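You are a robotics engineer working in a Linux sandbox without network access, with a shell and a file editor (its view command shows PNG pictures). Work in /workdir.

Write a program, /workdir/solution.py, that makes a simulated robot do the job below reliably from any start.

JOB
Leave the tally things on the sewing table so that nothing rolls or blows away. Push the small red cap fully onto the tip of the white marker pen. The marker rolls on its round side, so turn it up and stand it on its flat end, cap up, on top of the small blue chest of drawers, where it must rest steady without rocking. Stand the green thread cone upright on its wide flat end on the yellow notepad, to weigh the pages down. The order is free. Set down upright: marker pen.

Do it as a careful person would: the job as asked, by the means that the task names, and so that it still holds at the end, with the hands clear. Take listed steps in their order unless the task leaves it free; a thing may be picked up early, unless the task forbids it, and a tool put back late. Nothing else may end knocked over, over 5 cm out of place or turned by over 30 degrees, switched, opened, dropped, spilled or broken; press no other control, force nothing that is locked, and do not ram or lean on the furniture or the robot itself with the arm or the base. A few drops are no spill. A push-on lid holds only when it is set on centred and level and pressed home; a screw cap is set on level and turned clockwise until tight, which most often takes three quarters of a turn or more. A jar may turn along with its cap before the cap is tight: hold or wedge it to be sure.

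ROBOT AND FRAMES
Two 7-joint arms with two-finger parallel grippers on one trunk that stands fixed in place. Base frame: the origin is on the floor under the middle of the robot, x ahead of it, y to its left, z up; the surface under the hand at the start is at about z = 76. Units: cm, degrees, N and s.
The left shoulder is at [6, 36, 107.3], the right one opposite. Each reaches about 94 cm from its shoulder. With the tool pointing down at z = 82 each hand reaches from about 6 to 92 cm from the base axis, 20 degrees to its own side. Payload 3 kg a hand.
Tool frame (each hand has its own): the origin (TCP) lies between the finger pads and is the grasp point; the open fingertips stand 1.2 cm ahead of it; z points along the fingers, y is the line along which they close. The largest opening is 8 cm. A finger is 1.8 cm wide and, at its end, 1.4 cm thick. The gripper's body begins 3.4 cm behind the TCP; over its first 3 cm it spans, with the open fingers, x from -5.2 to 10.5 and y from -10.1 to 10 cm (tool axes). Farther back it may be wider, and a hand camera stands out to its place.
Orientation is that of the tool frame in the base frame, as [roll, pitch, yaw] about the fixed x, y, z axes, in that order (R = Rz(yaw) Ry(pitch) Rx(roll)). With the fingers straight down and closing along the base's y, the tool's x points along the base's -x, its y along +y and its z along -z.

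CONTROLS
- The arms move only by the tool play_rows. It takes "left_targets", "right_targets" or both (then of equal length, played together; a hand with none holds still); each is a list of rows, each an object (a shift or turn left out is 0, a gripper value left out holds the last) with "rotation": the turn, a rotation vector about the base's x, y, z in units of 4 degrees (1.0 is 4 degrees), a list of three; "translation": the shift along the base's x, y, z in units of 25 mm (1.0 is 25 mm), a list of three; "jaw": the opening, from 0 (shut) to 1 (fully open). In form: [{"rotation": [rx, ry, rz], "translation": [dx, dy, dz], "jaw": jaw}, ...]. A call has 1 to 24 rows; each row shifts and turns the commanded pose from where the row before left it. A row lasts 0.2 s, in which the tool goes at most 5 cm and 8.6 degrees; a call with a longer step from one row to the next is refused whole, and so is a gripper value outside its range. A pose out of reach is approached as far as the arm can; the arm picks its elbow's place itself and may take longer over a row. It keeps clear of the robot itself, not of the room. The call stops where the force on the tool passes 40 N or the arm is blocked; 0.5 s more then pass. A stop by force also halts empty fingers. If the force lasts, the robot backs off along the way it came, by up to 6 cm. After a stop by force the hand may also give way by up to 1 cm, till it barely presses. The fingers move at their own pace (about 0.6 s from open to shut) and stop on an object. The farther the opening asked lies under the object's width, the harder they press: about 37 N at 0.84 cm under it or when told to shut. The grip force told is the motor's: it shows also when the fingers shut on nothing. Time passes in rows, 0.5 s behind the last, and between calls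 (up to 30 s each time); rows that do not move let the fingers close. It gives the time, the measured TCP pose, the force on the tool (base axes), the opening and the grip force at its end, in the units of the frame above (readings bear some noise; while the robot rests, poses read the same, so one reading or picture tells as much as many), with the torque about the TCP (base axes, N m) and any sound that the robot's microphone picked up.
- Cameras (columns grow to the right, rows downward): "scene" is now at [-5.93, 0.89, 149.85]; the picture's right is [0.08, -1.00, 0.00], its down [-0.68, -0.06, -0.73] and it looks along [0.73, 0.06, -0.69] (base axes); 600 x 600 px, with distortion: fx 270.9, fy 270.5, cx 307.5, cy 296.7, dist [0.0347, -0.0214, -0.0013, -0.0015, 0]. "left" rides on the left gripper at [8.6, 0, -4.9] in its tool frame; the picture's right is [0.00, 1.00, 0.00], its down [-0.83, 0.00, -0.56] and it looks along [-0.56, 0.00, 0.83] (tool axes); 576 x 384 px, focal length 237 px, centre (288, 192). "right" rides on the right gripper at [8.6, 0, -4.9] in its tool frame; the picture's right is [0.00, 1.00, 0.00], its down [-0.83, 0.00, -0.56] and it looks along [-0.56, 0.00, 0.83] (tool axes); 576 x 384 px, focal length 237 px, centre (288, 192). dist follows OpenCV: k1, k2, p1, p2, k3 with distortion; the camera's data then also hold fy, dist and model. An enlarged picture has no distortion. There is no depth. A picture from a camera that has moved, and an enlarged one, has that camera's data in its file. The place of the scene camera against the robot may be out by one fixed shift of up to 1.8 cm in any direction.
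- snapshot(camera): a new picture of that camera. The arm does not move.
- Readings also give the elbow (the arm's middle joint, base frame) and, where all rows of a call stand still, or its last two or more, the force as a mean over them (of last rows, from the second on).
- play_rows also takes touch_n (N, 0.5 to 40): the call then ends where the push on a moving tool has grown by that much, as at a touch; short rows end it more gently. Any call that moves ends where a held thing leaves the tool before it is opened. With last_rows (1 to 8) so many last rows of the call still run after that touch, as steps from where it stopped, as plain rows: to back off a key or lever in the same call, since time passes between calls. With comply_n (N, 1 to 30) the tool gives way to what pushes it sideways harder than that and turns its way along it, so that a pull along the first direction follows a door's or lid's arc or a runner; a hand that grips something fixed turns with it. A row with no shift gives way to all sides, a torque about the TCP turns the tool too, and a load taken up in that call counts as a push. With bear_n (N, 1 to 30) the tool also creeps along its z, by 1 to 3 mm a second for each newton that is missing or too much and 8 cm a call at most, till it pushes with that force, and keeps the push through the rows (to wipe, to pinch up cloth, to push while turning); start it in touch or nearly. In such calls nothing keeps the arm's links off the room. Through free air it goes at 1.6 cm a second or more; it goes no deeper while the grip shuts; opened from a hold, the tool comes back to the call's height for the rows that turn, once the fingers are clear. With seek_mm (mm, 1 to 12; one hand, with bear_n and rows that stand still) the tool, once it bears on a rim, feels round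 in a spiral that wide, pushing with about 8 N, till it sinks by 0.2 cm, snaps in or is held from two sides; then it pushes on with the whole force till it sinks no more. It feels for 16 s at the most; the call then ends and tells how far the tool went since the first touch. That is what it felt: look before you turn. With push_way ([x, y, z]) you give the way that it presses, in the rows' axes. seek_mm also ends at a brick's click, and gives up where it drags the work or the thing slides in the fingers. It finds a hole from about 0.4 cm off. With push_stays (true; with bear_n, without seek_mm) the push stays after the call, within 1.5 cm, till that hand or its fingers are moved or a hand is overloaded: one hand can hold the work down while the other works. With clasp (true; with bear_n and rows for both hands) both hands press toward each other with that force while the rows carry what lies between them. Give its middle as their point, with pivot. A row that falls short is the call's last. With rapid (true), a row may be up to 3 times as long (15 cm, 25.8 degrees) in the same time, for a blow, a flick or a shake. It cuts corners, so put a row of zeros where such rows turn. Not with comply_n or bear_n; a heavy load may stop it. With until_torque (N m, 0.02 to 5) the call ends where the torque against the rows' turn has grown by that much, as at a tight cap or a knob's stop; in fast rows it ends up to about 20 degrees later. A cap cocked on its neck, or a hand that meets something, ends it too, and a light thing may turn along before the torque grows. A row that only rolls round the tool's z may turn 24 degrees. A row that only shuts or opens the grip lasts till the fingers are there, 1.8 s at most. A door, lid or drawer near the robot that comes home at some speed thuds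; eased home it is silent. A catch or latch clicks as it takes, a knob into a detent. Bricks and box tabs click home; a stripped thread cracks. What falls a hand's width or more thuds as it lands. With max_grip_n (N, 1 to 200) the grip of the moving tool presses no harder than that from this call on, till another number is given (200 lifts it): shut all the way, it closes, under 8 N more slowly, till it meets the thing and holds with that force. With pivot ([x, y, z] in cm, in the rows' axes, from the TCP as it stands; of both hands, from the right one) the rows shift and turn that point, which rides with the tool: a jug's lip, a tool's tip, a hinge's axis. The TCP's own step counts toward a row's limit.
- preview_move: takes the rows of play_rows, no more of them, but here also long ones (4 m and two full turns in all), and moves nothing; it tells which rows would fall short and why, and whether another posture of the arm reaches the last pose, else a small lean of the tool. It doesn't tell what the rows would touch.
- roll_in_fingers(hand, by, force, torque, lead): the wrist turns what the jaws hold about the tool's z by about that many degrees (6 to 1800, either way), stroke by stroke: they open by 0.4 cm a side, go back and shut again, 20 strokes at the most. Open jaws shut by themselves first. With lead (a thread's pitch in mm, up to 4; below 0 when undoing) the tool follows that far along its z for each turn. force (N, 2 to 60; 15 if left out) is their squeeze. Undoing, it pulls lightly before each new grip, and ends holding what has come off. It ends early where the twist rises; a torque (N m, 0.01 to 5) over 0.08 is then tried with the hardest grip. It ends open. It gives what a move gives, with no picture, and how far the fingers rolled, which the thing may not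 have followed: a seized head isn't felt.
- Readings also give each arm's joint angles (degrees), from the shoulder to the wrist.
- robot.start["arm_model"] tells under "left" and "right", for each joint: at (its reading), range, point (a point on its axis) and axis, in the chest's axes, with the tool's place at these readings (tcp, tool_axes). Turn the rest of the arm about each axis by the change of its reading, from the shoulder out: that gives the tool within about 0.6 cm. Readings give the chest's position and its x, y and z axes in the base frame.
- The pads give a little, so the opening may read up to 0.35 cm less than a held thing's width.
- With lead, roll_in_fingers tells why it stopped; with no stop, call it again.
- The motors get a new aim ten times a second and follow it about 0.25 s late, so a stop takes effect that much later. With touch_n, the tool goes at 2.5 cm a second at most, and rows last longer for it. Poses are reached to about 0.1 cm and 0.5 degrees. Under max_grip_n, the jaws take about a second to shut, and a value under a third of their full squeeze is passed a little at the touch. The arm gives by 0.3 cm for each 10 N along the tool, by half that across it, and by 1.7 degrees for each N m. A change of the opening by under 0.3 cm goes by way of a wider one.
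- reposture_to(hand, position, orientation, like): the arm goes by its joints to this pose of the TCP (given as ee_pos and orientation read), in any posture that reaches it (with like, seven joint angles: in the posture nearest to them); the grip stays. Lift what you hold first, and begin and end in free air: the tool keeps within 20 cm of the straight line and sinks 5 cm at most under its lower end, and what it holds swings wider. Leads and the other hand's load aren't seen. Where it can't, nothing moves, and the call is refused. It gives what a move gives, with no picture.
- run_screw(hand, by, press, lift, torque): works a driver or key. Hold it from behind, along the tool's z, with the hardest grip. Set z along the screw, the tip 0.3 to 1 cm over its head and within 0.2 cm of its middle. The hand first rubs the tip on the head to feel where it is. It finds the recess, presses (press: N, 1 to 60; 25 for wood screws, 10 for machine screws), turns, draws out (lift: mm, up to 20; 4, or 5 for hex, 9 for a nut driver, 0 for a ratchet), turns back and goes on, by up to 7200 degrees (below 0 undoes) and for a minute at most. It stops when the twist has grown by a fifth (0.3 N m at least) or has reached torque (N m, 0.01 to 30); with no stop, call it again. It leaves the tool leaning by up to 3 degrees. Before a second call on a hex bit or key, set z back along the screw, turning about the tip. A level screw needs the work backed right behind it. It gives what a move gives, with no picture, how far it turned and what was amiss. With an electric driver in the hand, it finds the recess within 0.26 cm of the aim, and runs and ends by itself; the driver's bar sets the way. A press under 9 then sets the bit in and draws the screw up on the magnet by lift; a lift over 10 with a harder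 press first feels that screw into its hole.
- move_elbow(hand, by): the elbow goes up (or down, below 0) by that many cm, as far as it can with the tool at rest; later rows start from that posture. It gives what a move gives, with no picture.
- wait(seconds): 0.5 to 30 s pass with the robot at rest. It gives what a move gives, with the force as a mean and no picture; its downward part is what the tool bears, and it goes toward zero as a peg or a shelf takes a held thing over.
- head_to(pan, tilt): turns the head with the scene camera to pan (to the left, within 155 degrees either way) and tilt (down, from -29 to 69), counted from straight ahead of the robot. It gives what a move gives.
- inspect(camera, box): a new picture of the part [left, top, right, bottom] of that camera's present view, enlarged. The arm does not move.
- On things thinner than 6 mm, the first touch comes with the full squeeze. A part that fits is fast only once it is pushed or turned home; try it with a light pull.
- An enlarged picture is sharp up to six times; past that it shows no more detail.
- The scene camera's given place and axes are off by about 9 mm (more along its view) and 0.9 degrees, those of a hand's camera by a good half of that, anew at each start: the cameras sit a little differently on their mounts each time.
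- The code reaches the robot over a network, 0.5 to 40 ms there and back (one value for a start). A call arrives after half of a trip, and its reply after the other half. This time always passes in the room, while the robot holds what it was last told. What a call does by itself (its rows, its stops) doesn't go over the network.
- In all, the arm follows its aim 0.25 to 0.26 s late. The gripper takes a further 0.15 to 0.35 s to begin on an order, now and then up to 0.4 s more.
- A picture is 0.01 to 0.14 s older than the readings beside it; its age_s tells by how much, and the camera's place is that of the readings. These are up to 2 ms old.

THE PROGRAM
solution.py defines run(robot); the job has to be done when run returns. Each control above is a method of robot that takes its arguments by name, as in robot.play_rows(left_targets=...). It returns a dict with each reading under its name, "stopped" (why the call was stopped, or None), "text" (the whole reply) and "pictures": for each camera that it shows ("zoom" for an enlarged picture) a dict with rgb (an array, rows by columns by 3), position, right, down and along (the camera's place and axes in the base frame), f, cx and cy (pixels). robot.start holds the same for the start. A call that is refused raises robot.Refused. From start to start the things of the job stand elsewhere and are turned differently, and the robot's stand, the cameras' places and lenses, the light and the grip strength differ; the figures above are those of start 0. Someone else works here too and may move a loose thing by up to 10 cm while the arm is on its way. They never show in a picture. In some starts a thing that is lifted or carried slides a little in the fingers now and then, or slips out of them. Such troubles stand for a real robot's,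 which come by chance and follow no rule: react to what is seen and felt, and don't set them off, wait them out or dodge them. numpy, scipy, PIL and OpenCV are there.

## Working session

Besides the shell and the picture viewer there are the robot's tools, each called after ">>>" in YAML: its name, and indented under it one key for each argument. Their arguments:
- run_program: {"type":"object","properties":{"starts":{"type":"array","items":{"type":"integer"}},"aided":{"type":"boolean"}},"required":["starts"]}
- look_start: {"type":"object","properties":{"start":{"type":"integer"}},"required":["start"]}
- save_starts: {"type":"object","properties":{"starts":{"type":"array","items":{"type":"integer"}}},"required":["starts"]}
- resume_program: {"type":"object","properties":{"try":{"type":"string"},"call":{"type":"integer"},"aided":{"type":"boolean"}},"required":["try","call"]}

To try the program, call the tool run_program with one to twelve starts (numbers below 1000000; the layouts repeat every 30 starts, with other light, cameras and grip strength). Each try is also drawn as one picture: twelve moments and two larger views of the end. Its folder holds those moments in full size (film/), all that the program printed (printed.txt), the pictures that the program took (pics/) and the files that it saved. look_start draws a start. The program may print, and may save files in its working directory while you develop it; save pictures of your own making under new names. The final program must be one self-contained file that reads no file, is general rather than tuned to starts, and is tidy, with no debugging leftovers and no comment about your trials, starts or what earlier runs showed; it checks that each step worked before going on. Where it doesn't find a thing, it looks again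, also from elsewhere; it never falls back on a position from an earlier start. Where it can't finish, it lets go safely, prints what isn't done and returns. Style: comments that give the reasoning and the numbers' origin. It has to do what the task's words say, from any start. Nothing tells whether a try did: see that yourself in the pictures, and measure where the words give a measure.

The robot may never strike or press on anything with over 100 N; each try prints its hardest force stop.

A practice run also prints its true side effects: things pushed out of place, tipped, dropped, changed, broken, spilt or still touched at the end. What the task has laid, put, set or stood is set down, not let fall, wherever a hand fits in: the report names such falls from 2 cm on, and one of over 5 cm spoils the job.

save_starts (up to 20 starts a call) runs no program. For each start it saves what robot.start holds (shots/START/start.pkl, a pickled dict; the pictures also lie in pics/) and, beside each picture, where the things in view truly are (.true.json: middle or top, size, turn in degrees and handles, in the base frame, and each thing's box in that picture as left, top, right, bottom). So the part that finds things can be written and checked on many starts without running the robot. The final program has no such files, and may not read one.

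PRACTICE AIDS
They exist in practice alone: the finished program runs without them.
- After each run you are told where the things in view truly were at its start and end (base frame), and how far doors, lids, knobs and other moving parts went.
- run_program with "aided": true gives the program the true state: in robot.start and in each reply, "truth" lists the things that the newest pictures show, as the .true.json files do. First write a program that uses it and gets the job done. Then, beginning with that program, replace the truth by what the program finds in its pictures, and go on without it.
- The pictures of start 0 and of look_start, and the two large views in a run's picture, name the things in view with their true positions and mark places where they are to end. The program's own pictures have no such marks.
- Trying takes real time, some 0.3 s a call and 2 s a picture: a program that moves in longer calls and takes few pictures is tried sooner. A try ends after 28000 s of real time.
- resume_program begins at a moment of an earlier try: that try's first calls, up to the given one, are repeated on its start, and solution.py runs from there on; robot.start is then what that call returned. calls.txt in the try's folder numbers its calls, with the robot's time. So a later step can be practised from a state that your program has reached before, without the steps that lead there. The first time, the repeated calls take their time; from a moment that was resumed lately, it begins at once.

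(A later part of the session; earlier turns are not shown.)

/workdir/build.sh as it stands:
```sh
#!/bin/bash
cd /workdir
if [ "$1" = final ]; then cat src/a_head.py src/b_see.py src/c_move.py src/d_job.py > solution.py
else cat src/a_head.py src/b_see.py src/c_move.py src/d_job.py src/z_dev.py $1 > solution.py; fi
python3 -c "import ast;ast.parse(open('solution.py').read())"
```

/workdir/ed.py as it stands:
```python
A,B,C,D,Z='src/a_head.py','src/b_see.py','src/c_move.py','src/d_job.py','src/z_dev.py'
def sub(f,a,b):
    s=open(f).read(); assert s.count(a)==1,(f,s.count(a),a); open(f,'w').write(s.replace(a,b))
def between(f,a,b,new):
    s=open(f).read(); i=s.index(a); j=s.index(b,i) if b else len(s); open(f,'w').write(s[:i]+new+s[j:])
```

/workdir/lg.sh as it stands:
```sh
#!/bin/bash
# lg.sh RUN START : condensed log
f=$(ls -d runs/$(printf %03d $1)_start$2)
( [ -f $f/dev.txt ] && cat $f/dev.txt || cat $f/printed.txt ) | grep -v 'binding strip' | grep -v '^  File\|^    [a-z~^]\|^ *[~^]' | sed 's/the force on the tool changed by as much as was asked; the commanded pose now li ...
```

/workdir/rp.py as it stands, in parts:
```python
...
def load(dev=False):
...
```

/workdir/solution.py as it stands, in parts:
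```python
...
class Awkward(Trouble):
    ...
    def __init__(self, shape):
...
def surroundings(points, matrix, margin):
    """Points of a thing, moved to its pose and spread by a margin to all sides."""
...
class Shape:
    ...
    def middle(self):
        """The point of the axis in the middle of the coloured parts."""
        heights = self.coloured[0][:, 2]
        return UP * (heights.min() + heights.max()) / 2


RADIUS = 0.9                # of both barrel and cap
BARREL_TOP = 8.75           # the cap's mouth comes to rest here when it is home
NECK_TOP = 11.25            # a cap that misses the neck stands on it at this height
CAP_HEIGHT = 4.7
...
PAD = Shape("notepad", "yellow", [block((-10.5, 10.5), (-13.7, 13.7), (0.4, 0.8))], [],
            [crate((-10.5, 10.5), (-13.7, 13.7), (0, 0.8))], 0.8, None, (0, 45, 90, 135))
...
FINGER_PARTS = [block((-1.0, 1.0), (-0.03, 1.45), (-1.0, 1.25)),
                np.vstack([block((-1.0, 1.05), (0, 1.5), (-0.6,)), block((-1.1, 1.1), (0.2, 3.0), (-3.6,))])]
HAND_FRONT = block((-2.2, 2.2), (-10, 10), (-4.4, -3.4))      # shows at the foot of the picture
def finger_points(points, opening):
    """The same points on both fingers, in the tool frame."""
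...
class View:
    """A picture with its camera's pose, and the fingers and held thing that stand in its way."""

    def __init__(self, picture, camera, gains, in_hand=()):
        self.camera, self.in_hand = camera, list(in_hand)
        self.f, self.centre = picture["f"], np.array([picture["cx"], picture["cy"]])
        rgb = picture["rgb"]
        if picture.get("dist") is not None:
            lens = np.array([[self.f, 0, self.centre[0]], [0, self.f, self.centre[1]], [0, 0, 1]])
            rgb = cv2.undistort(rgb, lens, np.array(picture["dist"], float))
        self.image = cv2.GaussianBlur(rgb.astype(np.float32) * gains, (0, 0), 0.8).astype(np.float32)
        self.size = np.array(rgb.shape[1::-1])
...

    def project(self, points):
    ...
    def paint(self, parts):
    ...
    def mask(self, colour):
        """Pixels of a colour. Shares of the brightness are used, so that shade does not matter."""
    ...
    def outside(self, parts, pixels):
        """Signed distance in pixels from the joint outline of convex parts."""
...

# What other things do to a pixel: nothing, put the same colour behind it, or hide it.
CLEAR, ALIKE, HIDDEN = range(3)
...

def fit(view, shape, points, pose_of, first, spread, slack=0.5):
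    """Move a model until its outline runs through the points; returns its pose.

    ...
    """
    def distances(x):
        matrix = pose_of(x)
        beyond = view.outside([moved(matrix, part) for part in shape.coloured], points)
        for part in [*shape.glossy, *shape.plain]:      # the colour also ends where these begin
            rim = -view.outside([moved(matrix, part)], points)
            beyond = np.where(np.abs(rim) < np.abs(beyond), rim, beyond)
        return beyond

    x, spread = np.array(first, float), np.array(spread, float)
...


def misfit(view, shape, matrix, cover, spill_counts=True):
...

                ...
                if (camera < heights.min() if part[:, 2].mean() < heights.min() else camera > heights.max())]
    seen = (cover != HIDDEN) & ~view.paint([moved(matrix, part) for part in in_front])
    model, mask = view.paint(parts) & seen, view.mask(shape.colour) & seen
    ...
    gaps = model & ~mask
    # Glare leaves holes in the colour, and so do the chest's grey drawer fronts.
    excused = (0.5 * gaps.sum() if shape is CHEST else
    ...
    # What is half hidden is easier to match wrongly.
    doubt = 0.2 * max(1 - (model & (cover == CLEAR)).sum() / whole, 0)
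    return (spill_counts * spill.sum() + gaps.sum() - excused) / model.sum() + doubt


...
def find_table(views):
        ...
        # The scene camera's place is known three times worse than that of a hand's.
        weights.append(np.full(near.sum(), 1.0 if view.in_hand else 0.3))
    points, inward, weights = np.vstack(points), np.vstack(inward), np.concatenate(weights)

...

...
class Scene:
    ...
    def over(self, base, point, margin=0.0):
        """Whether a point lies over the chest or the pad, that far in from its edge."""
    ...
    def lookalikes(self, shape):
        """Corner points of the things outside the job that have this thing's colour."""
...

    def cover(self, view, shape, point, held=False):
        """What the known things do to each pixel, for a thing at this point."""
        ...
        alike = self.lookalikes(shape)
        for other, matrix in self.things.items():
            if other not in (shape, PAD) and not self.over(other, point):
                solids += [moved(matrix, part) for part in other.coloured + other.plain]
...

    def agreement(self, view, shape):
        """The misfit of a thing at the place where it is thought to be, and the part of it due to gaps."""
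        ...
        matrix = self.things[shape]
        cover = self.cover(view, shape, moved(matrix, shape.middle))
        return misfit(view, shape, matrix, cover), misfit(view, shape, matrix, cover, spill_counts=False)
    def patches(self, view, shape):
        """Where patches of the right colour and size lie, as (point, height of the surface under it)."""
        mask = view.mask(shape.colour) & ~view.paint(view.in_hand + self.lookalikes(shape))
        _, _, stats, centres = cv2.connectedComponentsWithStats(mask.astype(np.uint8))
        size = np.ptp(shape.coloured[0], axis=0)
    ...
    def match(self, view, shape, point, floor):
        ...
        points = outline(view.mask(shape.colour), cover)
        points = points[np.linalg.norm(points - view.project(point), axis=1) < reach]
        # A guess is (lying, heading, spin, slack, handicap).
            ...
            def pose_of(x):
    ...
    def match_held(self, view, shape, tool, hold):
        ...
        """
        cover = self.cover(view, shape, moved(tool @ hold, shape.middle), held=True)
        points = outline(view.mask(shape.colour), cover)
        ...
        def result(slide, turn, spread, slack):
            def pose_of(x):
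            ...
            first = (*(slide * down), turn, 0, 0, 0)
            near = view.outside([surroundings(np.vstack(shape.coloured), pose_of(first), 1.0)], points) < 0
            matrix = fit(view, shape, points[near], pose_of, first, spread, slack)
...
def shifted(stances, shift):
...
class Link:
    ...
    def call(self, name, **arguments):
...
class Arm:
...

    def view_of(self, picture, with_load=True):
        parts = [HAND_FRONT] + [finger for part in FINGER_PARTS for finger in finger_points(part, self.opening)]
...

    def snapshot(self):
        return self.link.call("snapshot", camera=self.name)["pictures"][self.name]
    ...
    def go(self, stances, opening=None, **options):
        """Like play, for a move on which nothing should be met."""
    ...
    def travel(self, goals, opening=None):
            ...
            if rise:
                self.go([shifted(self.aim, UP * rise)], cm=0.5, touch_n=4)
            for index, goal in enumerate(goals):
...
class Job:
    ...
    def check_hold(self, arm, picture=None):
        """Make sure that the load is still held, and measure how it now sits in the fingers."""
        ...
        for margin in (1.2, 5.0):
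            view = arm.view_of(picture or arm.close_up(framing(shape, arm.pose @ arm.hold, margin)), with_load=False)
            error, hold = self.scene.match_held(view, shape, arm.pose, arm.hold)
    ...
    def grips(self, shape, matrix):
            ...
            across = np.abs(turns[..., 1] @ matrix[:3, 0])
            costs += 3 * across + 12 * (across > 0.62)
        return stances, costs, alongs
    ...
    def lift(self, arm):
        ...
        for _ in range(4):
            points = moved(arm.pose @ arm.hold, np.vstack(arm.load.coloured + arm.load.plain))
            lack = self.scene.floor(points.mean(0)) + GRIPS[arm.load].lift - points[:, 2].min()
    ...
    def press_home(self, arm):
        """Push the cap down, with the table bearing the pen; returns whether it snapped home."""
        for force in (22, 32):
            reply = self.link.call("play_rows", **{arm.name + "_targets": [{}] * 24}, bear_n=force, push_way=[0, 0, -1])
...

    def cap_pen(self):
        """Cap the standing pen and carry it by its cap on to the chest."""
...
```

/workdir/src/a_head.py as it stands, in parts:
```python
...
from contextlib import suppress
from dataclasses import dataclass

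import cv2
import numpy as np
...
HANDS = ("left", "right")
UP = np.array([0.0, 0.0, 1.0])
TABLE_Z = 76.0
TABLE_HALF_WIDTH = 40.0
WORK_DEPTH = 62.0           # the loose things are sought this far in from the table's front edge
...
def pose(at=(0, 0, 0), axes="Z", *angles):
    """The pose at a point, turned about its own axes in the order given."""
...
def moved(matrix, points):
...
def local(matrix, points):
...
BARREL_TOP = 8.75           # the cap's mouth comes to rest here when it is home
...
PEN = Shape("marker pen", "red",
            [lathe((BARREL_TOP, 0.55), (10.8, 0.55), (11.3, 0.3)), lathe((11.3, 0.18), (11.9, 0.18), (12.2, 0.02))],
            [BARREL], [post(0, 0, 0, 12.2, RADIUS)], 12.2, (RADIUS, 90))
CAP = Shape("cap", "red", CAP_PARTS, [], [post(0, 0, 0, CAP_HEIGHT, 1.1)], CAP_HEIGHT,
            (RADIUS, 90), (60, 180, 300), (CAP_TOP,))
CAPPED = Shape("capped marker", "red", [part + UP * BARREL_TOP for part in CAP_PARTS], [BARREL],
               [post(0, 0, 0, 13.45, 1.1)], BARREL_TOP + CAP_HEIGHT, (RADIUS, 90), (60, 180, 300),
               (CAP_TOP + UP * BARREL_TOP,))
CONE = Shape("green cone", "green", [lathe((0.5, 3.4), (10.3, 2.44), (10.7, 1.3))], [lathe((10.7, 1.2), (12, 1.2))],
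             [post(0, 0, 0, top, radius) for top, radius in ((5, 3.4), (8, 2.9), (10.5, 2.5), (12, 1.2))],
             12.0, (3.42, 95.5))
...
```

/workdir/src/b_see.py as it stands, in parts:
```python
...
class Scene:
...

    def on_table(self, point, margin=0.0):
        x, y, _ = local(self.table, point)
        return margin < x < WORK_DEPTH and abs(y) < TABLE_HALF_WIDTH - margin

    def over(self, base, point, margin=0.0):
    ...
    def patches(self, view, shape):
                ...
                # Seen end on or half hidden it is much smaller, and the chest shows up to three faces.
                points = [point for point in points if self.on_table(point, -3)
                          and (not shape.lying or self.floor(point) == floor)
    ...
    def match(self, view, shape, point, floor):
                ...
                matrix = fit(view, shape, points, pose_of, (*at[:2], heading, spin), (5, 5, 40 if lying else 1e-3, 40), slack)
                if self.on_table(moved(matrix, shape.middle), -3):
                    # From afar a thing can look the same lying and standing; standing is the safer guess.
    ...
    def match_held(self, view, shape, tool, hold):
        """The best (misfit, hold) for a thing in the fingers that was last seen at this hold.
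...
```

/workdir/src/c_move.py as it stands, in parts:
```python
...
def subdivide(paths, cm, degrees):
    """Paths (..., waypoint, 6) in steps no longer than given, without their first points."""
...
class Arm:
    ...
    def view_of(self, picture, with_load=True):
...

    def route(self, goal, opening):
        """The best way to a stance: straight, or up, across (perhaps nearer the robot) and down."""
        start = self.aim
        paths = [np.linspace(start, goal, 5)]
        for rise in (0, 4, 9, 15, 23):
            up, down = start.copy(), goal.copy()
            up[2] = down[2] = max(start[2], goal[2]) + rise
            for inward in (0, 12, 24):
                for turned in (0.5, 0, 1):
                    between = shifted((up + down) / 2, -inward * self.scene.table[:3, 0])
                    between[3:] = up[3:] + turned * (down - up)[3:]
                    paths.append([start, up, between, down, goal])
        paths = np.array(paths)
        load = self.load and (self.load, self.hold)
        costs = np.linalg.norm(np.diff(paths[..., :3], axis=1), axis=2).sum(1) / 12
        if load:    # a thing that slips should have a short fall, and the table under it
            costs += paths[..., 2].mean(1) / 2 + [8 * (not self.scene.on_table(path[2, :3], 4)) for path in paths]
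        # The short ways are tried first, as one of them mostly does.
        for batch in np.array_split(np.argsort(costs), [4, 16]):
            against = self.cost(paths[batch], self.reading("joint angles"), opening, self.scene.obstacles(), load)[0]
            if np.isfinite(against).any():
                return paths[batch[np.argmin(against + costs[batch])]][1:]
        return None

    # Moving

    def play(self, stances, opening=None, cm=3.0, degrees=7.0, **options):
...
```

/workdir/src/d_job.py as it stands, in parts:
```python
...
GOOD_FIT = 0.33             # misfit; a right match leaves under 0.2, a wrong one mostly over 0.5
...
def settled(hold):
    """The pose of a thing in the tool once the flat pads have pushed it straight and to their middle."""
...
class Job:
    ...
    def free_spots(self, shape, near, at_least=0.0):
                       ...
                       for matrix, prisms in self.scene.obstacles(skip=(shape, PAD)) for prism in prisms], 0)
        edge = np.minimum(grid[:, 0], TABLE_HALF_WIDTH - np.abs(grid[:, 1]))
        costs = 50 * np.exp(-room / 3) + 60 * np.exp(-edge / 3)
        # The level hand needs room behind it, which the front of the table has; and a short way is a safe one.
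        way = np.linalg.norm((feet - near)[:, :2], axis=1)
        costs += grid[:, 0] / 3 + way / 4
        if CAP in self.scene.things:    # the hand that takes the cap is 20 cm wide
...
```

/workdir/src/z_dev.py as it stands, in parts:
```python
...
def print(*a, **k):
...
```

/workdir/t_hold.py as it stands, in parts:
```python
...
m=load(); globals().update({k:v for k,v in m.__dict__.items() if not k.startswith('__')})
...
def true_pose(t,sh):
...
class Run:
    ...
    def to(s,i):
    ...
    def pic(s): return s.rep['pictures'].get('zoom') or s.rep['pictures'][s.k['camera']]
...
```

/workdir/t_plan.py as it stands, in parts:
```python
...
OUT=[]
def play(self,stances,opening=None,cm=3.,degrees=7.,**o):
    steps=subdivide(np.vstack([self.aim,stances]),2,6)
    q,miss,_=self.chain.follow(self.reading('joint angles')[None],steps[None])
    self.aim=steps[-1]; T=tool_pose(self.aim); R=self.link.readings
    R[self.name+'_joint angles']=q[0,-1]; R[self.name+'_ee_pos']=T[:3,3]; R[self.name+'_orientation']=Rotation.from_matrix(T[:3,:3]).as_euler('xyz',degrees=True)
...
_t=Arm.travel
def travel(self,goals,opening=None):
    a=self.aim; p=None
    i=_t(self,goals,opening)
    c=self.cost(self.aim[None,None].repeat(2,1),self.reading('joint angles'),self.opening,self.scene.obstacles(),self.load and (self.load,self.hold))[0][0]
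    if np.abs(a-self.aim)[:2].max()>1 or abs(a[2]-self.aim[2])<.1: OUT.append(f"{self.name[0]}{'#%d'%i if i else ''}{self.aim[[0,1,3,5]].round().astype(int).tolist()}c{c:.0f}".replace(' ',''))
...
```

View /workdir/pics/show.png

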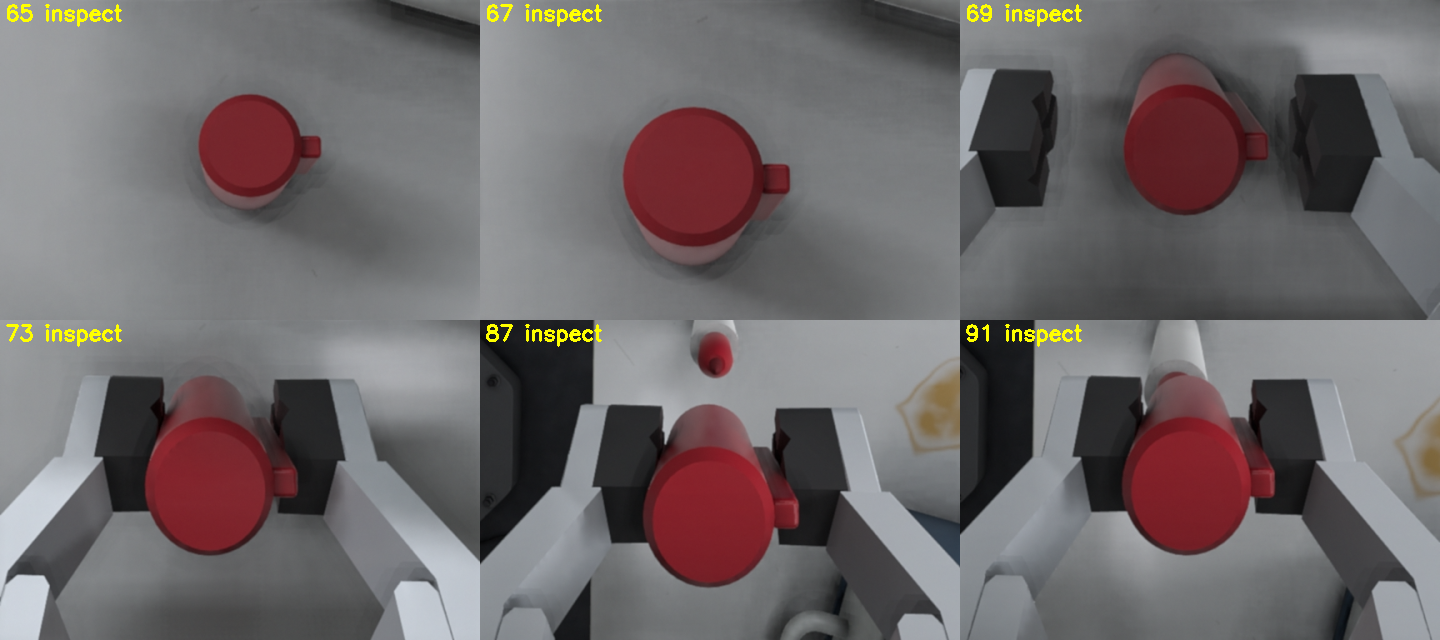

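```bash
cd /workdir && cat > t_held.py <<'EOF'
"""replay every check_hold of the logs, starting from the true hold of the moment before"""
from t_hold import *
import re,collections
res=collections.defaultdict(list)
def truth(R,sh,prev_axis):
    t=R.T[{CAP:'marker cap',CAPPED:'marker cap',PEN:'marker pen',CONE:'green thread cone'}[sh]]
    return np.array(t['centre']),t['tilt']
for d in sys.argv[1:]:
    R=Run(d); txt=open(d+'/dev.txt').read(); H=None; last=None
    ev=re.findall(r'#(\d+) (focus|check_hold) \S+ (marker pen|cap |capped marker|green cone)',txt)
    for c,kind,nm in ev:
        c=int(c); sh={'marker pen':PEN,'cap ':CAP,'capped marker':CAPPED,'green cone':CONE}[nm]
        if kind=='focus':
            if c<R.i: continue
            R.to(c); t=R.T[{CAP:'marker cap',CAPPED:'marker cap',PEN:'marker pen',CONE:'green thread cone'}[sh]]
            if c+2<=len(R.r.log) and any((R.r.log[k][1].get(h+'_targets') or [{}])[0].get('jaw')==0 for k in (c,c+1) if k<len(R.r.log) for h in HANDS):
                arm=R.arm(); ok=t['tilt']<2 or sh is PEN and t['tilt']>88
                M=true_pose(t,sh); R.to(c+2); H=(sh,m.settled(np.linalg.inv(arm.pose)@M)) if ok and sh is not CAPPED else None
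            continue
        if c<R.i or H is None: continue
        R.to(c)
        if R.n!='inspect': continue
        arm=R.arm()
        if sh is CAPPED and H[0] is CAP: H=(sh,H[1]@pose(-UP*BARREL_TOP))
        if H[0] is not sh or arm.opening>7: continue
        e,X=R.j.scene.match_held(arm.view_of(R.pic()),sh,arm.pose,H[1]); M=arm.pose@X
        cen,tilt=truth(R,sh,0); p=moved(M,UP*(sh.height/2 if sh is not CAPPED else 11.1)+np.array([.17,0,0])*(sh in(CAP,CAPPED)))
        res[nm].append((e,np.linalg.norm(p-cen),abs(np.degrees(np.arccos(M[2,2]))-tilt),d[6:],c)); H=(sh,X) if e<GOOD_FIT else H
for k,v in res.items():
    a=np.array([x[:3] for x in v]); print(k,len(a),*[np.percentile(a[:,i],[50,90,100]) for i in range(3)])
    print('   ',[(round(float(x[0]),2),round(float(x[1]),2),round(float(x[2]),1))+x[3:] for x in v if x[0]>.27 or x[1]>.35 or x[2]>2.5][:10])
EOF
export OMP_NUM_THREADS=1; A="runs/018_start5 runs/018_start11 runs/018_start12 runs/018_start13 runs/018_start14 runs/018_start15 runs/017_start3 runs/017_start5 runs/017_start6"; B=$(ls -d runs/019_*); echo "$A" > setA; echo $B > setB; python3 t_held.py $A > /tmp/a.txt & python3 t_held.py $B > /tmp/b.txt; wait; cat /tmp/a.txt /tmp/b.txt
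```

```text
green cone 18 [0.12 0.15 0.15] [0.21 0.28 0.32] [0.45 1.03 1.59]
    []
marker pen 23 [0.03 0.06  nan] [0.11 0.2  1.8 ] [  0.28   1.17 175.27]
    [(1.38, 1.8, 13.9, '17_start5', 152), (inf, 0.21, 175.3, '17_start5', 166)]
cap  19 [0.04 0.13 0.15] [0.08 0.15 0.22] [0.32 0.69 0.85]
    []
capped marker 23 [0.06 0.09 0.11] [0.08 0.13 0.14] [0.51 0.9  1.64]
    []
green cone 18 [0.11 0.13 0.15] [0.21 0.26 0.33] [0.27 0.74 0.96]
    []
marker pen 17 [0.03 0.04 0.09] [0.08 0.14 0.2 ] [0.24 0.44 0.54]
    []
cap  18 [0.04 0.09 0.1 ] [0.08 1.98 2.02] [0.38 8.76 9.74]
    [(0.1, 2.02, 8.4, '19_start22', 73), (0.04, 2.01, 9.3, '19_start22', 75), (0.04, 1.97, 9.7, '19_start22', 87), (0.06, 1.93, 8.5, '19_start22', 91)]
capped marker 18 [0.05 0.1  0.12] [0.09 0.12 0.12] [0.65 1.63 1.73]
    []
numpy/lib/_function_base_impl.py:4671: RuntimeWarning: invalid value encountered in subtract
  diff_b_a = subtract(b, a)
```

```bash
cd /workdir && cat > /tmp/e7.py <<'EOF'
from ed import *
sub(B, '''    def __init__(self, picture, camera, gains, in_hand=()):
        self.camera, self.in_hand = camera, list(in_hand)
''', '''    def __init__(self, picture, camera, gains, hand=(), load=None):
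        self.camera, self.hand, self.load = camera, list(hand), load or {}
''')
sub(B, "1.0 if view.in_hand else 0.3", "1.0 if view.hand else 0.3")
between(B, "# What other things do to a pixel", "def fit(", '''# What other things may do to a pixel, as bits: show the same colour there, or stand in front.
ALIKE, HIDDEN = 1, 2


def outline(mask, cover):
    """Points (column, row, veiled) on the edge of a mask, leaving out those of other things of its colour.

    A veiled point may be where something in front begins: the thing reaches at least that far.
    """
    alike, hidden = (cv2.dilate(cover & bit, np.ones((5, 5))) > 0 for bit in (ALIKE, HIDDEN))
    rows, columns = np.nonzero((mask[1:] != mask[:-1]) & ~alike[1:])
    level = np.c_[columns + 0.5, rows + 1.0, hidden[rows, columns]]
    rows, columns = np.nonzero((mask[:, 1:] != mask[:, :-1]) & ~alike[:, 1:])
    return np.vstack([level, np.c_[columns + 1.0, rows + 0.5, hidden[rows, columns]]])


''')
sub(B, '''        beyond = view.outside([moved(matrix, part) for part in shape.coloured], points)
        for part in [*shape.glossy, *shape.plain]:      # the colour also ends where these begin
            rim = -view.outside([moved(matrix, part)], points)
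            beyond = np.where(np.abs(rim) < np.abs(beyond), rim, beyond)
        return beyond
''', '''        beyond = view.outside([moved(matrix, part) for part in shape.coloured], points[:, :2])
        for part in [*shape.glossy, *shape.plain]:      # the colour also ends where these begin
            rim = -view.outside([moved(matrix, part)], points[:, :2])
            beyond = np.where(np.abs(rim) < np.abs(beyond), rim, beyond)
        return np.where(points[:, 2], np.maximum(beyond, 0), beyond)
''')
between(B, "    seen = (cover != HIDDEN)", "    # Glare leaves", '''    drawn, mask = view.paint(parts), view.mask(shape.colour)
    model = drawn & (cover & HIDDEN == 0) & ~view.paint([moved(matrix, part) for part in in_front])
    whole = cv2.contourArea(cv2.convexHull(view.project(parts[0]).astype(np.float32)))
    if model.sum() < max(0.3 * whole, 8):
        return np.inf
    labels = cv2.connectedComponents(mask.astype(np.uint8))[1]
    spill = np.isin(labels, np.unique(labels[model & mask])) & ~drawn & (cover & ALIKE == 0)
    gaps = model & ~mask
''')
sub(B, "(model & (cover == CLEAR)).sum()", "(model & (cover == 0)).sum()")
between(B, "        for other, matrix in self.things.items():\n            if other not in", "    def agreement", '''        hiding = list(view.hand)
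        for other, matrix in {**self.things, **view.load}.items():
            if other not in (shape, PAD) and not self.over(other, point):
                (hiding if other in view.load else solids).extend(other.parts(matrix))
                if other.colour == shape.colour:
                    alike += [surroundings(part, matrix, 0.2) for part in other.coloured]
        eye = view.camera[:3, 3]
        hiding += [solid for solid in solids if shape not in view.load and
                   (shape is PAD or np.hypot(*(solid.mean(0) - eye)[:2]) < np.hypot(*(point - eye)[:2]))]
        return (ALIKE * view.paint(alike) + HIDDEN * view.paint(hiding)).astype(np.uint8)

''')
sub(B, "def cover(self, view, shape, point, held=False):", "def cover(self, view, shape, point):")
sub(B, "        mask = view.mask(shape.colour) & ~view.paint(view.in_hand + self.lookalikes(shape))\n",
 "        held = [part for other, matrix in view.load.items() for part in other.parts(matrix)]\n        mask = view.mask(shape.colour) & ~view.paint(held + self.lookalikes(shape))\n")
sub(B, "np.linalg.norm(points - view.project(point), axis=1) < reach", "np.linalg.norm(points[:, :2] - view.project(point), axis=1) < reach")
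sub(B, "shape.middle), held=True)", "shape.middle))")
sub(B, "pose_of(first), 1.0)], points) < 0", "pose_of(first), 1.0)], points[:, :2]) < 0")
sub(A, '''        return UP * (heights.min() + heights.max()) / 2
''', '''        return UP * (heights.min() + heights.max()) / 2

    def parts(self, matrix):
        """Corner points of all its convex parts, at a pose."""
        return [moved(matrix, part) for part in self.coloured + self.plain]
''')
between(C, "    def view_of(", "    def snapshot", '''    def view_of(self, picture):
        tool = self.pose
        parts = [HAND_FRONT] + [finger for part in FINGER_PARTS for finger in finger_points(part, self.opening)]
        return View(picture, tool @ self.mount, self.gains, [moved(tool, part) for part in parts],
                    self.load and {self.load: tool @ self.hold})

''')
sub(D, "margin)), with_load=False)", "margin)))")
sub(D, "points = moved(arm.pose @ arm.hold, np.vstack(arm.load.coloured + arm.load.plain))", "points = np.vstack(arm.load.parts(arm.pose @ arm.hold))")
sub(D, "costs += 3 * across + 12 * (across > 0.62)", "costs += 3 * across + 25 * (across > 0.62)")
sub(C, "self.go([shifted(self.aim, UP * rise)], cm=0.5, touch_n=4)", "self.go([shifted(self.aim, UP * rise)], cm=0.5)")
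between(D, "        for force in (22, 32):", "    def cap_pen", '''        for force in (22, 30):
            reply = self.link.call("play_rows", **{arm.name + "_targets": [{}] * 24}, bear_n=force, push_way=[0, 0, -1])
            arm.aim = arm.stance
            if "snap" in reply["text"]:
                return True
        self.check_hold(arm)
        if moved(arm.pose, arm.hold[:3, 3])[2] < self.scene.things[PEN][2, 3] + BARREL_TOP + 0.1:
            return True
        arm.go([shifted(arm.aim, UP * 5.5)], cm=0.5)
        return False

''')
sub(D, "returns whether it snapped home.", "returns whether it is heard or seen to be home.")
sub('t_held.py', "        e,X=R.j", "        arm.load,arm.hold=H\n        e,X=R.j")
sub('t_held.py', "        cen,tilt=", "        arm.load=None; cen,tilt=")
EOF
python3 /tmp/e7.py && ./build.sh && grep -n "CLEAR\b\|in_hand" solution.py; export OMP_NUM_THREADS=1; python3 t_held.py $(cat setA) > /tmp/a.txt 2>&1 & python3 t_held.py $(cat setB) > /tmp/b.txt; wait; cat /tmp/a.txt /tmp/b.txt | grep -v 'Runtime\|diff_b'
```

```text
green cone 18 [0.14 0.16 0.23] [0.14 0.24 0.29] [0.39 0.87 1.49]
    []
marker pen 23 [0.03 0.06  nan] [0.11 0.2  1.89] [  0.37   1.17 175.27]
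    [(1.38, 1.89, 14.5, '17_start5', 152), (inf, 0.21, 175.3, '17_start5', 166)]
cap  19 [0.05 0.13 0.14] [0.1  0.18 0.19] [0.25 0.81 1.44]
    []
capped marker 23 [0.06 0.08 0.11] [0.14 0.18 0.22] [0.69 0.84 1.76]
    []
green cone 18 [0.13 0.15 0.15] [0.17 0.25 0.26] [0.29 0.67 0.88]
    []
marker pen 17 [0.03 0.04 0.09] [0.09 0.14 0.2 ] [0.26 0.49 0.64]
    []
cap  18 [0.06 0.1  0.15] [0.1  0.16 0.19] [0.4  1.38 2.58]
    [(0.06, 0.08, 2.6, '19_start20', 89), (0.03, 0.1, 2.5, '19_start20', 91)]
capped marker 18 [0.08 0.12 0.13] [0.13 0.32 0.33] [0.48 1.66 1.71]
    []
```

```bash
cd /workdir && ./lg.sh 19 20 165 | grep -v ' look \|focus.*True' | sed -n 20,78p
```

```text
 #42 STOP stopped in row 16 (right hand): TOUCH []
#47 set_down 2.4s 
#48 travel 0.2s right #0 [ 59.36 -16.73 114.41 0. 0.] q [ 19 1 1 106 0 73 20] t=84.0
 #49 plan 4.6s left marker pen [(35, -18), (35, -12), (35, -12), (35, -18), (35, -5), (35, -12)]
 #50 travel 0.2s left #0 [ 60.14 34.91 91. 34.84 0. -18. ] q [ -6 10 7 137 -32 22 64] t=92.6
 #52 plan 4.9s left marker pen [(35, -18), (35, -12), (35, -12), (35, -18), (35, -12), (35, -5)]
 #53 travel 0.1s left #0 [ 60.31 34.81 84.28 34.94 0. -18. ] q [ -2 20 1 135 -43 14 74] t=99.7
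 #60 check_hold 0.1s marker pen along 5.99 off [ 0.24 -0.03 0.73] ang 72.0 0.1 clipy -0.12 open 1.63 [ 0.01 -0.06 -0.05] tilt 89.7/90 at [61.8, 35.9, 79.3]
#60 take 11.4s 
 #68 travel 0.2s left #0 [ 68.03 36.98 84.49 105. 0.14 71.96] q [-52 51 40 107 53 55 43] t=117.8
 #69 check_hold 0.1s marker pen along 6.06 off [ 0.26 -0.02 0.78] ang 71.4 -0.2 clipy -0.07 open 1.63 [-0.02 0.03 0.01] tilt 0.9/1 at [68.3, 36.1, 84.6]
 #72 STOP stopped in row 16 (left hand): TOUCH []
#77 set_down 1.7s 
 #77 plan 5.9s left cap [(-75, -12), (-120, 30), (-90, -12), (-105, 30), (90, 15), (-60, -12)]
 #79 travel 0.3s left #0 [ 57.52 26.46 91. -75. 0. -12. ] q [-61 24 68 135 -20 32 -54] t=143.1
 #81 plan 6.1s left cap [(-120, 15), (-90, -12), (-75, -12), (-120, 30), (-105, 15), (-105, 30)]
 #82 travel 0.0s left #0 [ 57.61 26.56 85.35 -75. 0. -12. ] q [-50 30 54 135 -28 26 -50] t=151.7
 #89 check_hold 1.0s cap along 3.87 off [-0.33 0. 0.1 ] ang -16.8 -0.1 clipy -0.52 open 1.64 [-0.08 0.04 -0.05] tilt 4.6/7 at [58.1, 24.8, 79.5]
 #91 check_hold 0.1s cap along 3.87 off [-0.34 -0.01 0.1 ] ang -16.9 -0.1 clipy -0.50 open 1.64 [-0.02 0.09 -0.03] tilt 4.7/7 at [58.1, 24.7, 80.9]
#91 take 16.7s 
 #95 SLIP cap by [ 2.65 -0.98 14.5 ] z [61.0, 27.1, 77.9] tilt 61 open 0.0 F 27.9 t=168.5
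 #95 STOP None ['heard: thud']
>> Setback: the cap is no longer in the fingers.
 #96 SLIP cap by [ 0.29 -0.01 1.06] z [61.0, 27.2, 76.8] tilt 90 open 0.0 F 28.5 t=169.3
 #96 STOP stopped in row 2 (left hand): the held thing left the tool; the commanded pose is now the measured one []
 #100 give_up_load 1.5s 
#100 recover 1.5s 
 #100 plan 3.3s left cap [(-245, -5), (-245, -5), (-245, -12), (-233, -5), (-233, -5), (-245, -12)]
 #102 travel 0.3s left #0 [ 61.42 26.7 91. -245.36 0. -5. ] q [ -58 53 78 117 -61 70 -197] t=184.9
 #104 plan 2.5s left cap [(-245, -5), (-245, -5), (-245, -12), (-233, -5), (-233, -5), (-245, -12)]
 #105 travel 0.1s left #0 [ 61.33 26.32 84.66 -245.2 0. -5.2 ] q [ -53 56 70 117 -66 64 -194] t=190.3
 #112 check_hold 0.7s cap along 2.74 off [ 0.07 -0.17 0.75] ang 84.5 0.2 clipy 0.88 open 1.92 [ 0.02 0. -0.1 ] tilt 89.2/89 at [61.1, 27.4, 79.2]
#112 take 10.6s 
 #117 SLIP cap by [-4.1 3.9 14.5] z [57.3, 25.4, 77.4] tilt 86 open 0.01 F 28.0 t=209.2
 #117 STOP None ['heard: thud']
>> Setback: the cap is no longer in the fingers.
 #118 SLIP cap by [-2.25 -1.97 0.42] z [56.1, 28.1, 76.8] tilt 90 open 0.01 F 28.2 t=210.2
 #118 STOP stopped in row 3 (left hand): the held thing left the tool; the commanded pose is now the measured one []
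 #122 give_up_load 1.4s 
#122 recover 1.4s 
 #122 plan 5.0s left cap [(28, -5), (28, -5), (28, -12), (28, -12), (16, -5), (40, -5)]
 #124 travel 0.4s left #0 [55.61 27.43 91. 27.57 0. -5. ] q [-40 9 48 139 -18 32 52] t=228.8
 #126 plan 4.4s left cap [(28, -5), (28, -5), (28, -12), (16, -5), (40, -5), (28, -12)]
 #127 travel 0.1s left #0 [55.45 27.52 84.45 28.04 0. -5. ] q [-33 20 39 138 -37 26 65] t=236.0
 #134 check_hold 0.7s cap along 2.64 off [ 0.04 -0.18 0.46] ang 84.6 0.0 clipy 0.90 open 1.98 [-0.01 -0.02 -0.03] tilt 89.7/90 at [56.1, 28.1, 79.4]
#134 take 14.2s 
#143 travel 0.2s left #0 [ 68.07 36.42 92.89 105. 0.03 84.59] q [-67 56 57 109 49 58 48] t=257.1
#146 travel 0.1s left #0 [ 65.3 46.77 92.89 105. 0.03 84.59] q [-73 55 52 105 44 70 49] t=260.3
#148 check_hold 0.8s cap along 2.59 off [ 0.05 -0.22 0.51] ang 84.5 -0.3 clipy 0.89 open 1.97 [ 0.11 -0.07 0.13] tilt 0.3/0 at [65.4, 46.3, 92.4]
 #152 STOP stopped in row 12 (left hand): TOUCH []
#155 slip_on 0.1s True pen [68.3, 36.1, 82.1] 2 cap [68.1, 35.8, 88.6]
 #156 STOP None ['heard: snap']
#156 press_home 0.0s 
#158 check_hold 0.8s capped marker along 11.36 off [ 0.04 -0.18 0.51] ang 84.8 -0.4 clipy 0.87 open 1.91 [ 0.01 -0.09 0.13] tilt 0.5/1 at [68.2, 36.1, 83.6]
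#160 check_hold 1.0s capped marker along 11.38 off [ 0.04 -0.18 0.52] ang 85.0 -0.5 clipy 0.87 open 1.91 [-0.02 -0.08 0.13] tilt 0.7/1 at [68.3, 36.1, 84.5]
 #169 travel 0.1s left #0 [ 78.73 15.28 102.08 135. -0.5 85.04] q [-42 56 70 98 115 16 7] t=297.7
 #170 check_hold 0.1s capped marker along 11.42 off [ 0.05 -0.18 0.56] ang 85.2 -0.3 clipy 0.87 open 1.91 [ 0.09 -0.07 0.07] tilt 0.3/1 at [79.3, 15.1, 96.8]
 #173 STOP stopped in row 16 (left hand): TOUCH []
#178 set_down 3.0s 
```

```bash
cd /workdir && cat > /tmp/e8.py <<'EOF'
from ed import *
sub(B, '''    def on_table(self, point, margin=0.0):
        x, y, _ = local(self.table, point)
        return margin < x < WORK_DEPTH and abs(y) < TABLE_HALF_WIDTH - margin
''', '''    def from_edge(self, points):
        """How far in from the nearest edge of the table points lie."""
        x, y, _ = np.moveaxis(local(self.table, points), -1, 0)
        return np.minimum(x, TABLE_HALF_WIDTH - np.abs(y))

    def on_table(self, point):
        """Whether a point lies in the part of the table that is searched, give or take 3 cm."""
        return self.from_edge(point) > -3 and local(self.table, point)[0] < WORK_DEPTH
''')
sub(B, "self.on_table(point, -3)", "self.on_table(point)")
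sub(B, "self.on_table(moved(matrix, shape.middle), -3)", "self.on_table(moved(matrix, shape.middle))")
between(C, "    def route(self", "        # The short ways", '''    def route(self, goal, opening):
        """The best way to a stance: straight, or up, across (perhaps nearer the robot) and down."""
        start, (inward, leftward) = self.aim, self.scene.table[:3, :2].T
        paths = [np.linspace(start, goal, 5)]
        for rise in (0, 4, 9, 15, 23):
            up, down = start.copy(), goal.copy()
            up[2] = down[2] = max(start[2], goal[2]) + rise
            for nearer, turned in product((0, 12, 24), (0.5, 0, 1)):
                between = shifted((up + down) / 2, -nearer * inward)
                between[3:] = up[3:] + turned * (down - up)[3:]
                paths.append([start, up, between, down, goal])
        if self.load and goal[2] > start[2] + 6:    # a load may also stay low until it is well over the table
            for share, x, y in product((0.3, 0.6), (0, 4, 8), (0, -4, 4)):
                low = shifted(start + share * (goal - start), x * inward + y * leftward)
                high = low.copy()
                low[2], high[2] = start[2], goal[2]
                paths.append([start, low, high, (high + goal) / 2, goal])
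        paths, load = np.array(paths), self.load and (self.load, self.hold)
        legs = np.linalg.norm(np.diff(paths[..., :3], axis=1), axis=2)
        costs = legs.sum(1) / 12
        if load:    # a thing that slips out bounces about a third as far as it fell, and should stay on the table
            points = np.linspace(paths[:, :-1, :3], paths[:, 1:, :3], 7)
            scatter = np.maximum(points[..., 2] - TABLE_Z, 1) / 3
            risk = np.exp(-np.maximum(self.scene.from_edge(points), 0) / scatter) + scatter / 30
            costs += 2 * (risk.mean(0) * legs).sum(1)
''')
sub(A, "from dataclasses import dataclass\n", "from dataclasses import dataclass\nfrom itertools import product\n")
sub(D, '''        edge = np.minimum(grid[:, 0], TABLE_HALF_WIDTH - np.abs(grid[:, 1]))
        costs = 50 * np.exp(-room / 3) + 60 * np.exp(-edge / 3)
''', '''        costs = 50 * np.exp(-room / 3) + 70 * np.exp(-self.scene.from_edge(feet) / 5)
''')
sub(D, "costs += grid[:, 0] / 3 + way / 4", "costs += grid[:, 0] / 5 + way / 5")
sub('t_plan.py', "    i=_t(self,goals,opening)\n", "    i=_t(self,goals,opening)\n")
sub('t_plan.py', "    steps=subdivide(np.vstack([self.aim,stances]),2,6)\n", "    steps=subdivide(np.vstack([self.aim,stances]),2,6)\n    if self.load and len(stances)==4 and np.linalg.norm((steps[-1]-self.aim)[:2])>5 and self.load is not CONE: OUT.append('~'+'/'.join('%.0f,%.0f'%(self.scene.from_edge(p[:3]),p[2]-76) for p in np.array(stances)[[0,1,3]]))\n")
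EOF
python3 /tmp/e8.py && ./build.sh && export OMP_NUM_THREADS=1 && (python3 t_plan.py 0 2 3 5 11 14 & python3 t_plan.py 12 19 20 22 24 27; wait) | sed 's/r\[[^ ]* //g' | cut -c1-260
```

```text
0 l[60,25,34,-18]c1 l[59,29,105,72]c8 l[58,15,60,0]c1 ~6,8/6,11/7,17 l[59,28,60,0]c11 l[59,28,60,0]c11 ~11,14/11,26/7,26 l[79,28,0,0]c8 l[54,31,0,0]c0 [] 24s
12 l[60,35,34,-12]c1 ~9,9/11,9/13,9 l[65,10,135,78]c11 l[59,26,-120,-12]c0 ~8,8/10,11/13,17 l[65,10,-90,-12]c11 l[65,10,-90,-12]c11 ~22,14/22,26/10,26 l[81,35,-45,-12]c8 l[58,35,0,0]c0 [] 26s
2 l[65,25,34,-18]c0 ~9,8/11,8/12,8 l[78,23,105,72]c8 l[62,16,-60,-12]c0 ~10,8/14,11/13,17 l[78,22,-60,-12]c11 l[78,22,-60,-12]c11 ~18,14/18,26/24,26 l[81,5,-30,-12]c9 l[51,18,0,0]c0 [] 28s
19 l[59,26,10,-25]c5 l[67,27,90,72]c8 l[56,19,120,45]c1 ~6,17/10,17/9,17 l[67,26,105,45]c11 l[67,27,105,45]c10 ~15,14/15,26/20,26 l[72,8,90,45]c8 l[47,24,0,0]c1 [] 27s
3 l[60,35,34,-18]c1 l[65,37,90,72]c8 l[56,22,-120,30]c0 ~8,8/10,11/9,17 l[65,36,-150,30]c11 l[64,35,-150,30]c11 ~12,14/12,26/20,26 l[79,25,-165,30]c7 l[47,28,0,0]c1 [] 25s
20 l[60,35,34,-18]c1 ~9,8/11,8/12,8 l[71,33,105,72]c8 l[57,23,-120,15]c0 ~6,17/12,17/13,17 l[71,32,-105,15]c11 l[71,32,-105,15]c11 ~18,14/18,26/27,26 l[79,15,-180,15]c8 l[49,33,0,0]c2 [] 26s
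5 l[62,26,58,-5]c1 ~9,8/10,8/10,8 l[73,25,105,85]c8 l[56,19,120,45]c2 ~6,17/14,17/11,17 l[73,24,90,45]c11 l[73,26,90,45]c10 ~12,14/12,26/18,26 l[70,8,75,45]c8 l[56,19,0,0]c0 [] 18s
22 ~9,12/10,12/10,8 l[75,30,105,65]c8 l[55,25,120,60]c1 ~11,6/11,18/11,18 l[75,29,105,60]c11 l[74,32,105,60]c5 ~12,15/12,27/19,27 l[71,13,105,60]c8 l[60,31,0,0]c0 [] 21s
24 l[60,30,34,-18]c1 l[59,34,90,72]c8 l[57,17,-105,30]c0 ~6,8/6,11/7,17 l[59,33,-60,30]c11 l[60,32,-60,30]c11 ~14,14/14,26/16,26 l[81,24,-180,30]c8 l[62,26,0,0]c0 [] 24s
27 l[59,29,34,-18]c1 l[59,34,90,72]c8 l[56,17,-120,30]c0 ~6,8/6,11/7,17 l[59,33,-135,30]c11 l[58,32,-135,30]c12 ~13,14/13,26/14,26 l[78,26,-165,30]c7 l[54,37,0,0]c0 [] 24s
Setback: there is no free way for the left hand.
Setback: there is no free way for the left hand.
Setback: there is no free way for the left hand.
Setback: there is no free way for the left hand.
Setback: there is no free way for the left hand.
Setback: there is no free way for the left hand.
Setback: there is no free way for the left hand.
Setback: there is no free way for the left hand.
11 l[59,36,10,-25]c12 ~9,17/-1,17/12,8 l[64,-16,-165,65]c8 l[53,22,-150,60]c2 l[56,29,120,45]c1 ~7,11/8,9/11,5 l[63,34,120,45]c8 l[59,36,150,45]c1 l[59,36,150,45]c1 l[59,36,150,45]c1 l[57,29,0,0]c0 l[59,36,150,45]c1 l[59,36,150,45]c1 l[59,36,150,45]c1 l[59,36,
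Setback: there is no free way for the left hand.Traceback (most recent call last):
  File "/workdir/t_plan.py", line 52, in <module>
    OUT.append(str(j.run()))
                   ~~~~~^^
  File "solution.py", line 1502, in run
    if not self.attempt(step):
           ~~~~~~~~~~~~^^^^^^
  File "solution.py", line 1476, in attempt
    elif step():
         ~~~~^^
  File "solution.py", line 1442, in marker_step
    self.need(CAP)
    ~~~~~~~~~^^^^^
  File "solution.py", line 1055, in need
    for point, side in self.likely_points(shape) if shape not in self.scene.things else ():
                       ^^^^^^^^^^^^^^^^^^^^^^^^^^^^^^^^^^^^^^^^^^^^^^^^^^^^^^^^^^^^^^^^^^^
  File "solution.py", line 1045, in likely_points
    for point, _ in self.scene.patches(self.scene_view(), shape):
                                       ~~~~~~~~~~~~~~~^^
  File "solution.py", line 948, in scene_view
    picture = picture or self.link.call("snapshot", camera="scene")["pictures"]["scene"]
                         ~~~~~~~~~~~~~~^^^^^^^^^^^^^^^^^^^^^^^^^^^^
  File "solution.py", line 690, in call
    reply = getattr(self.robot, name)(**arguments)
            ~~~~~~~^^^^^^^^^^^^^^^^^^
AttributeError: 'Rb' object has no attribute 'snapshot'
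```

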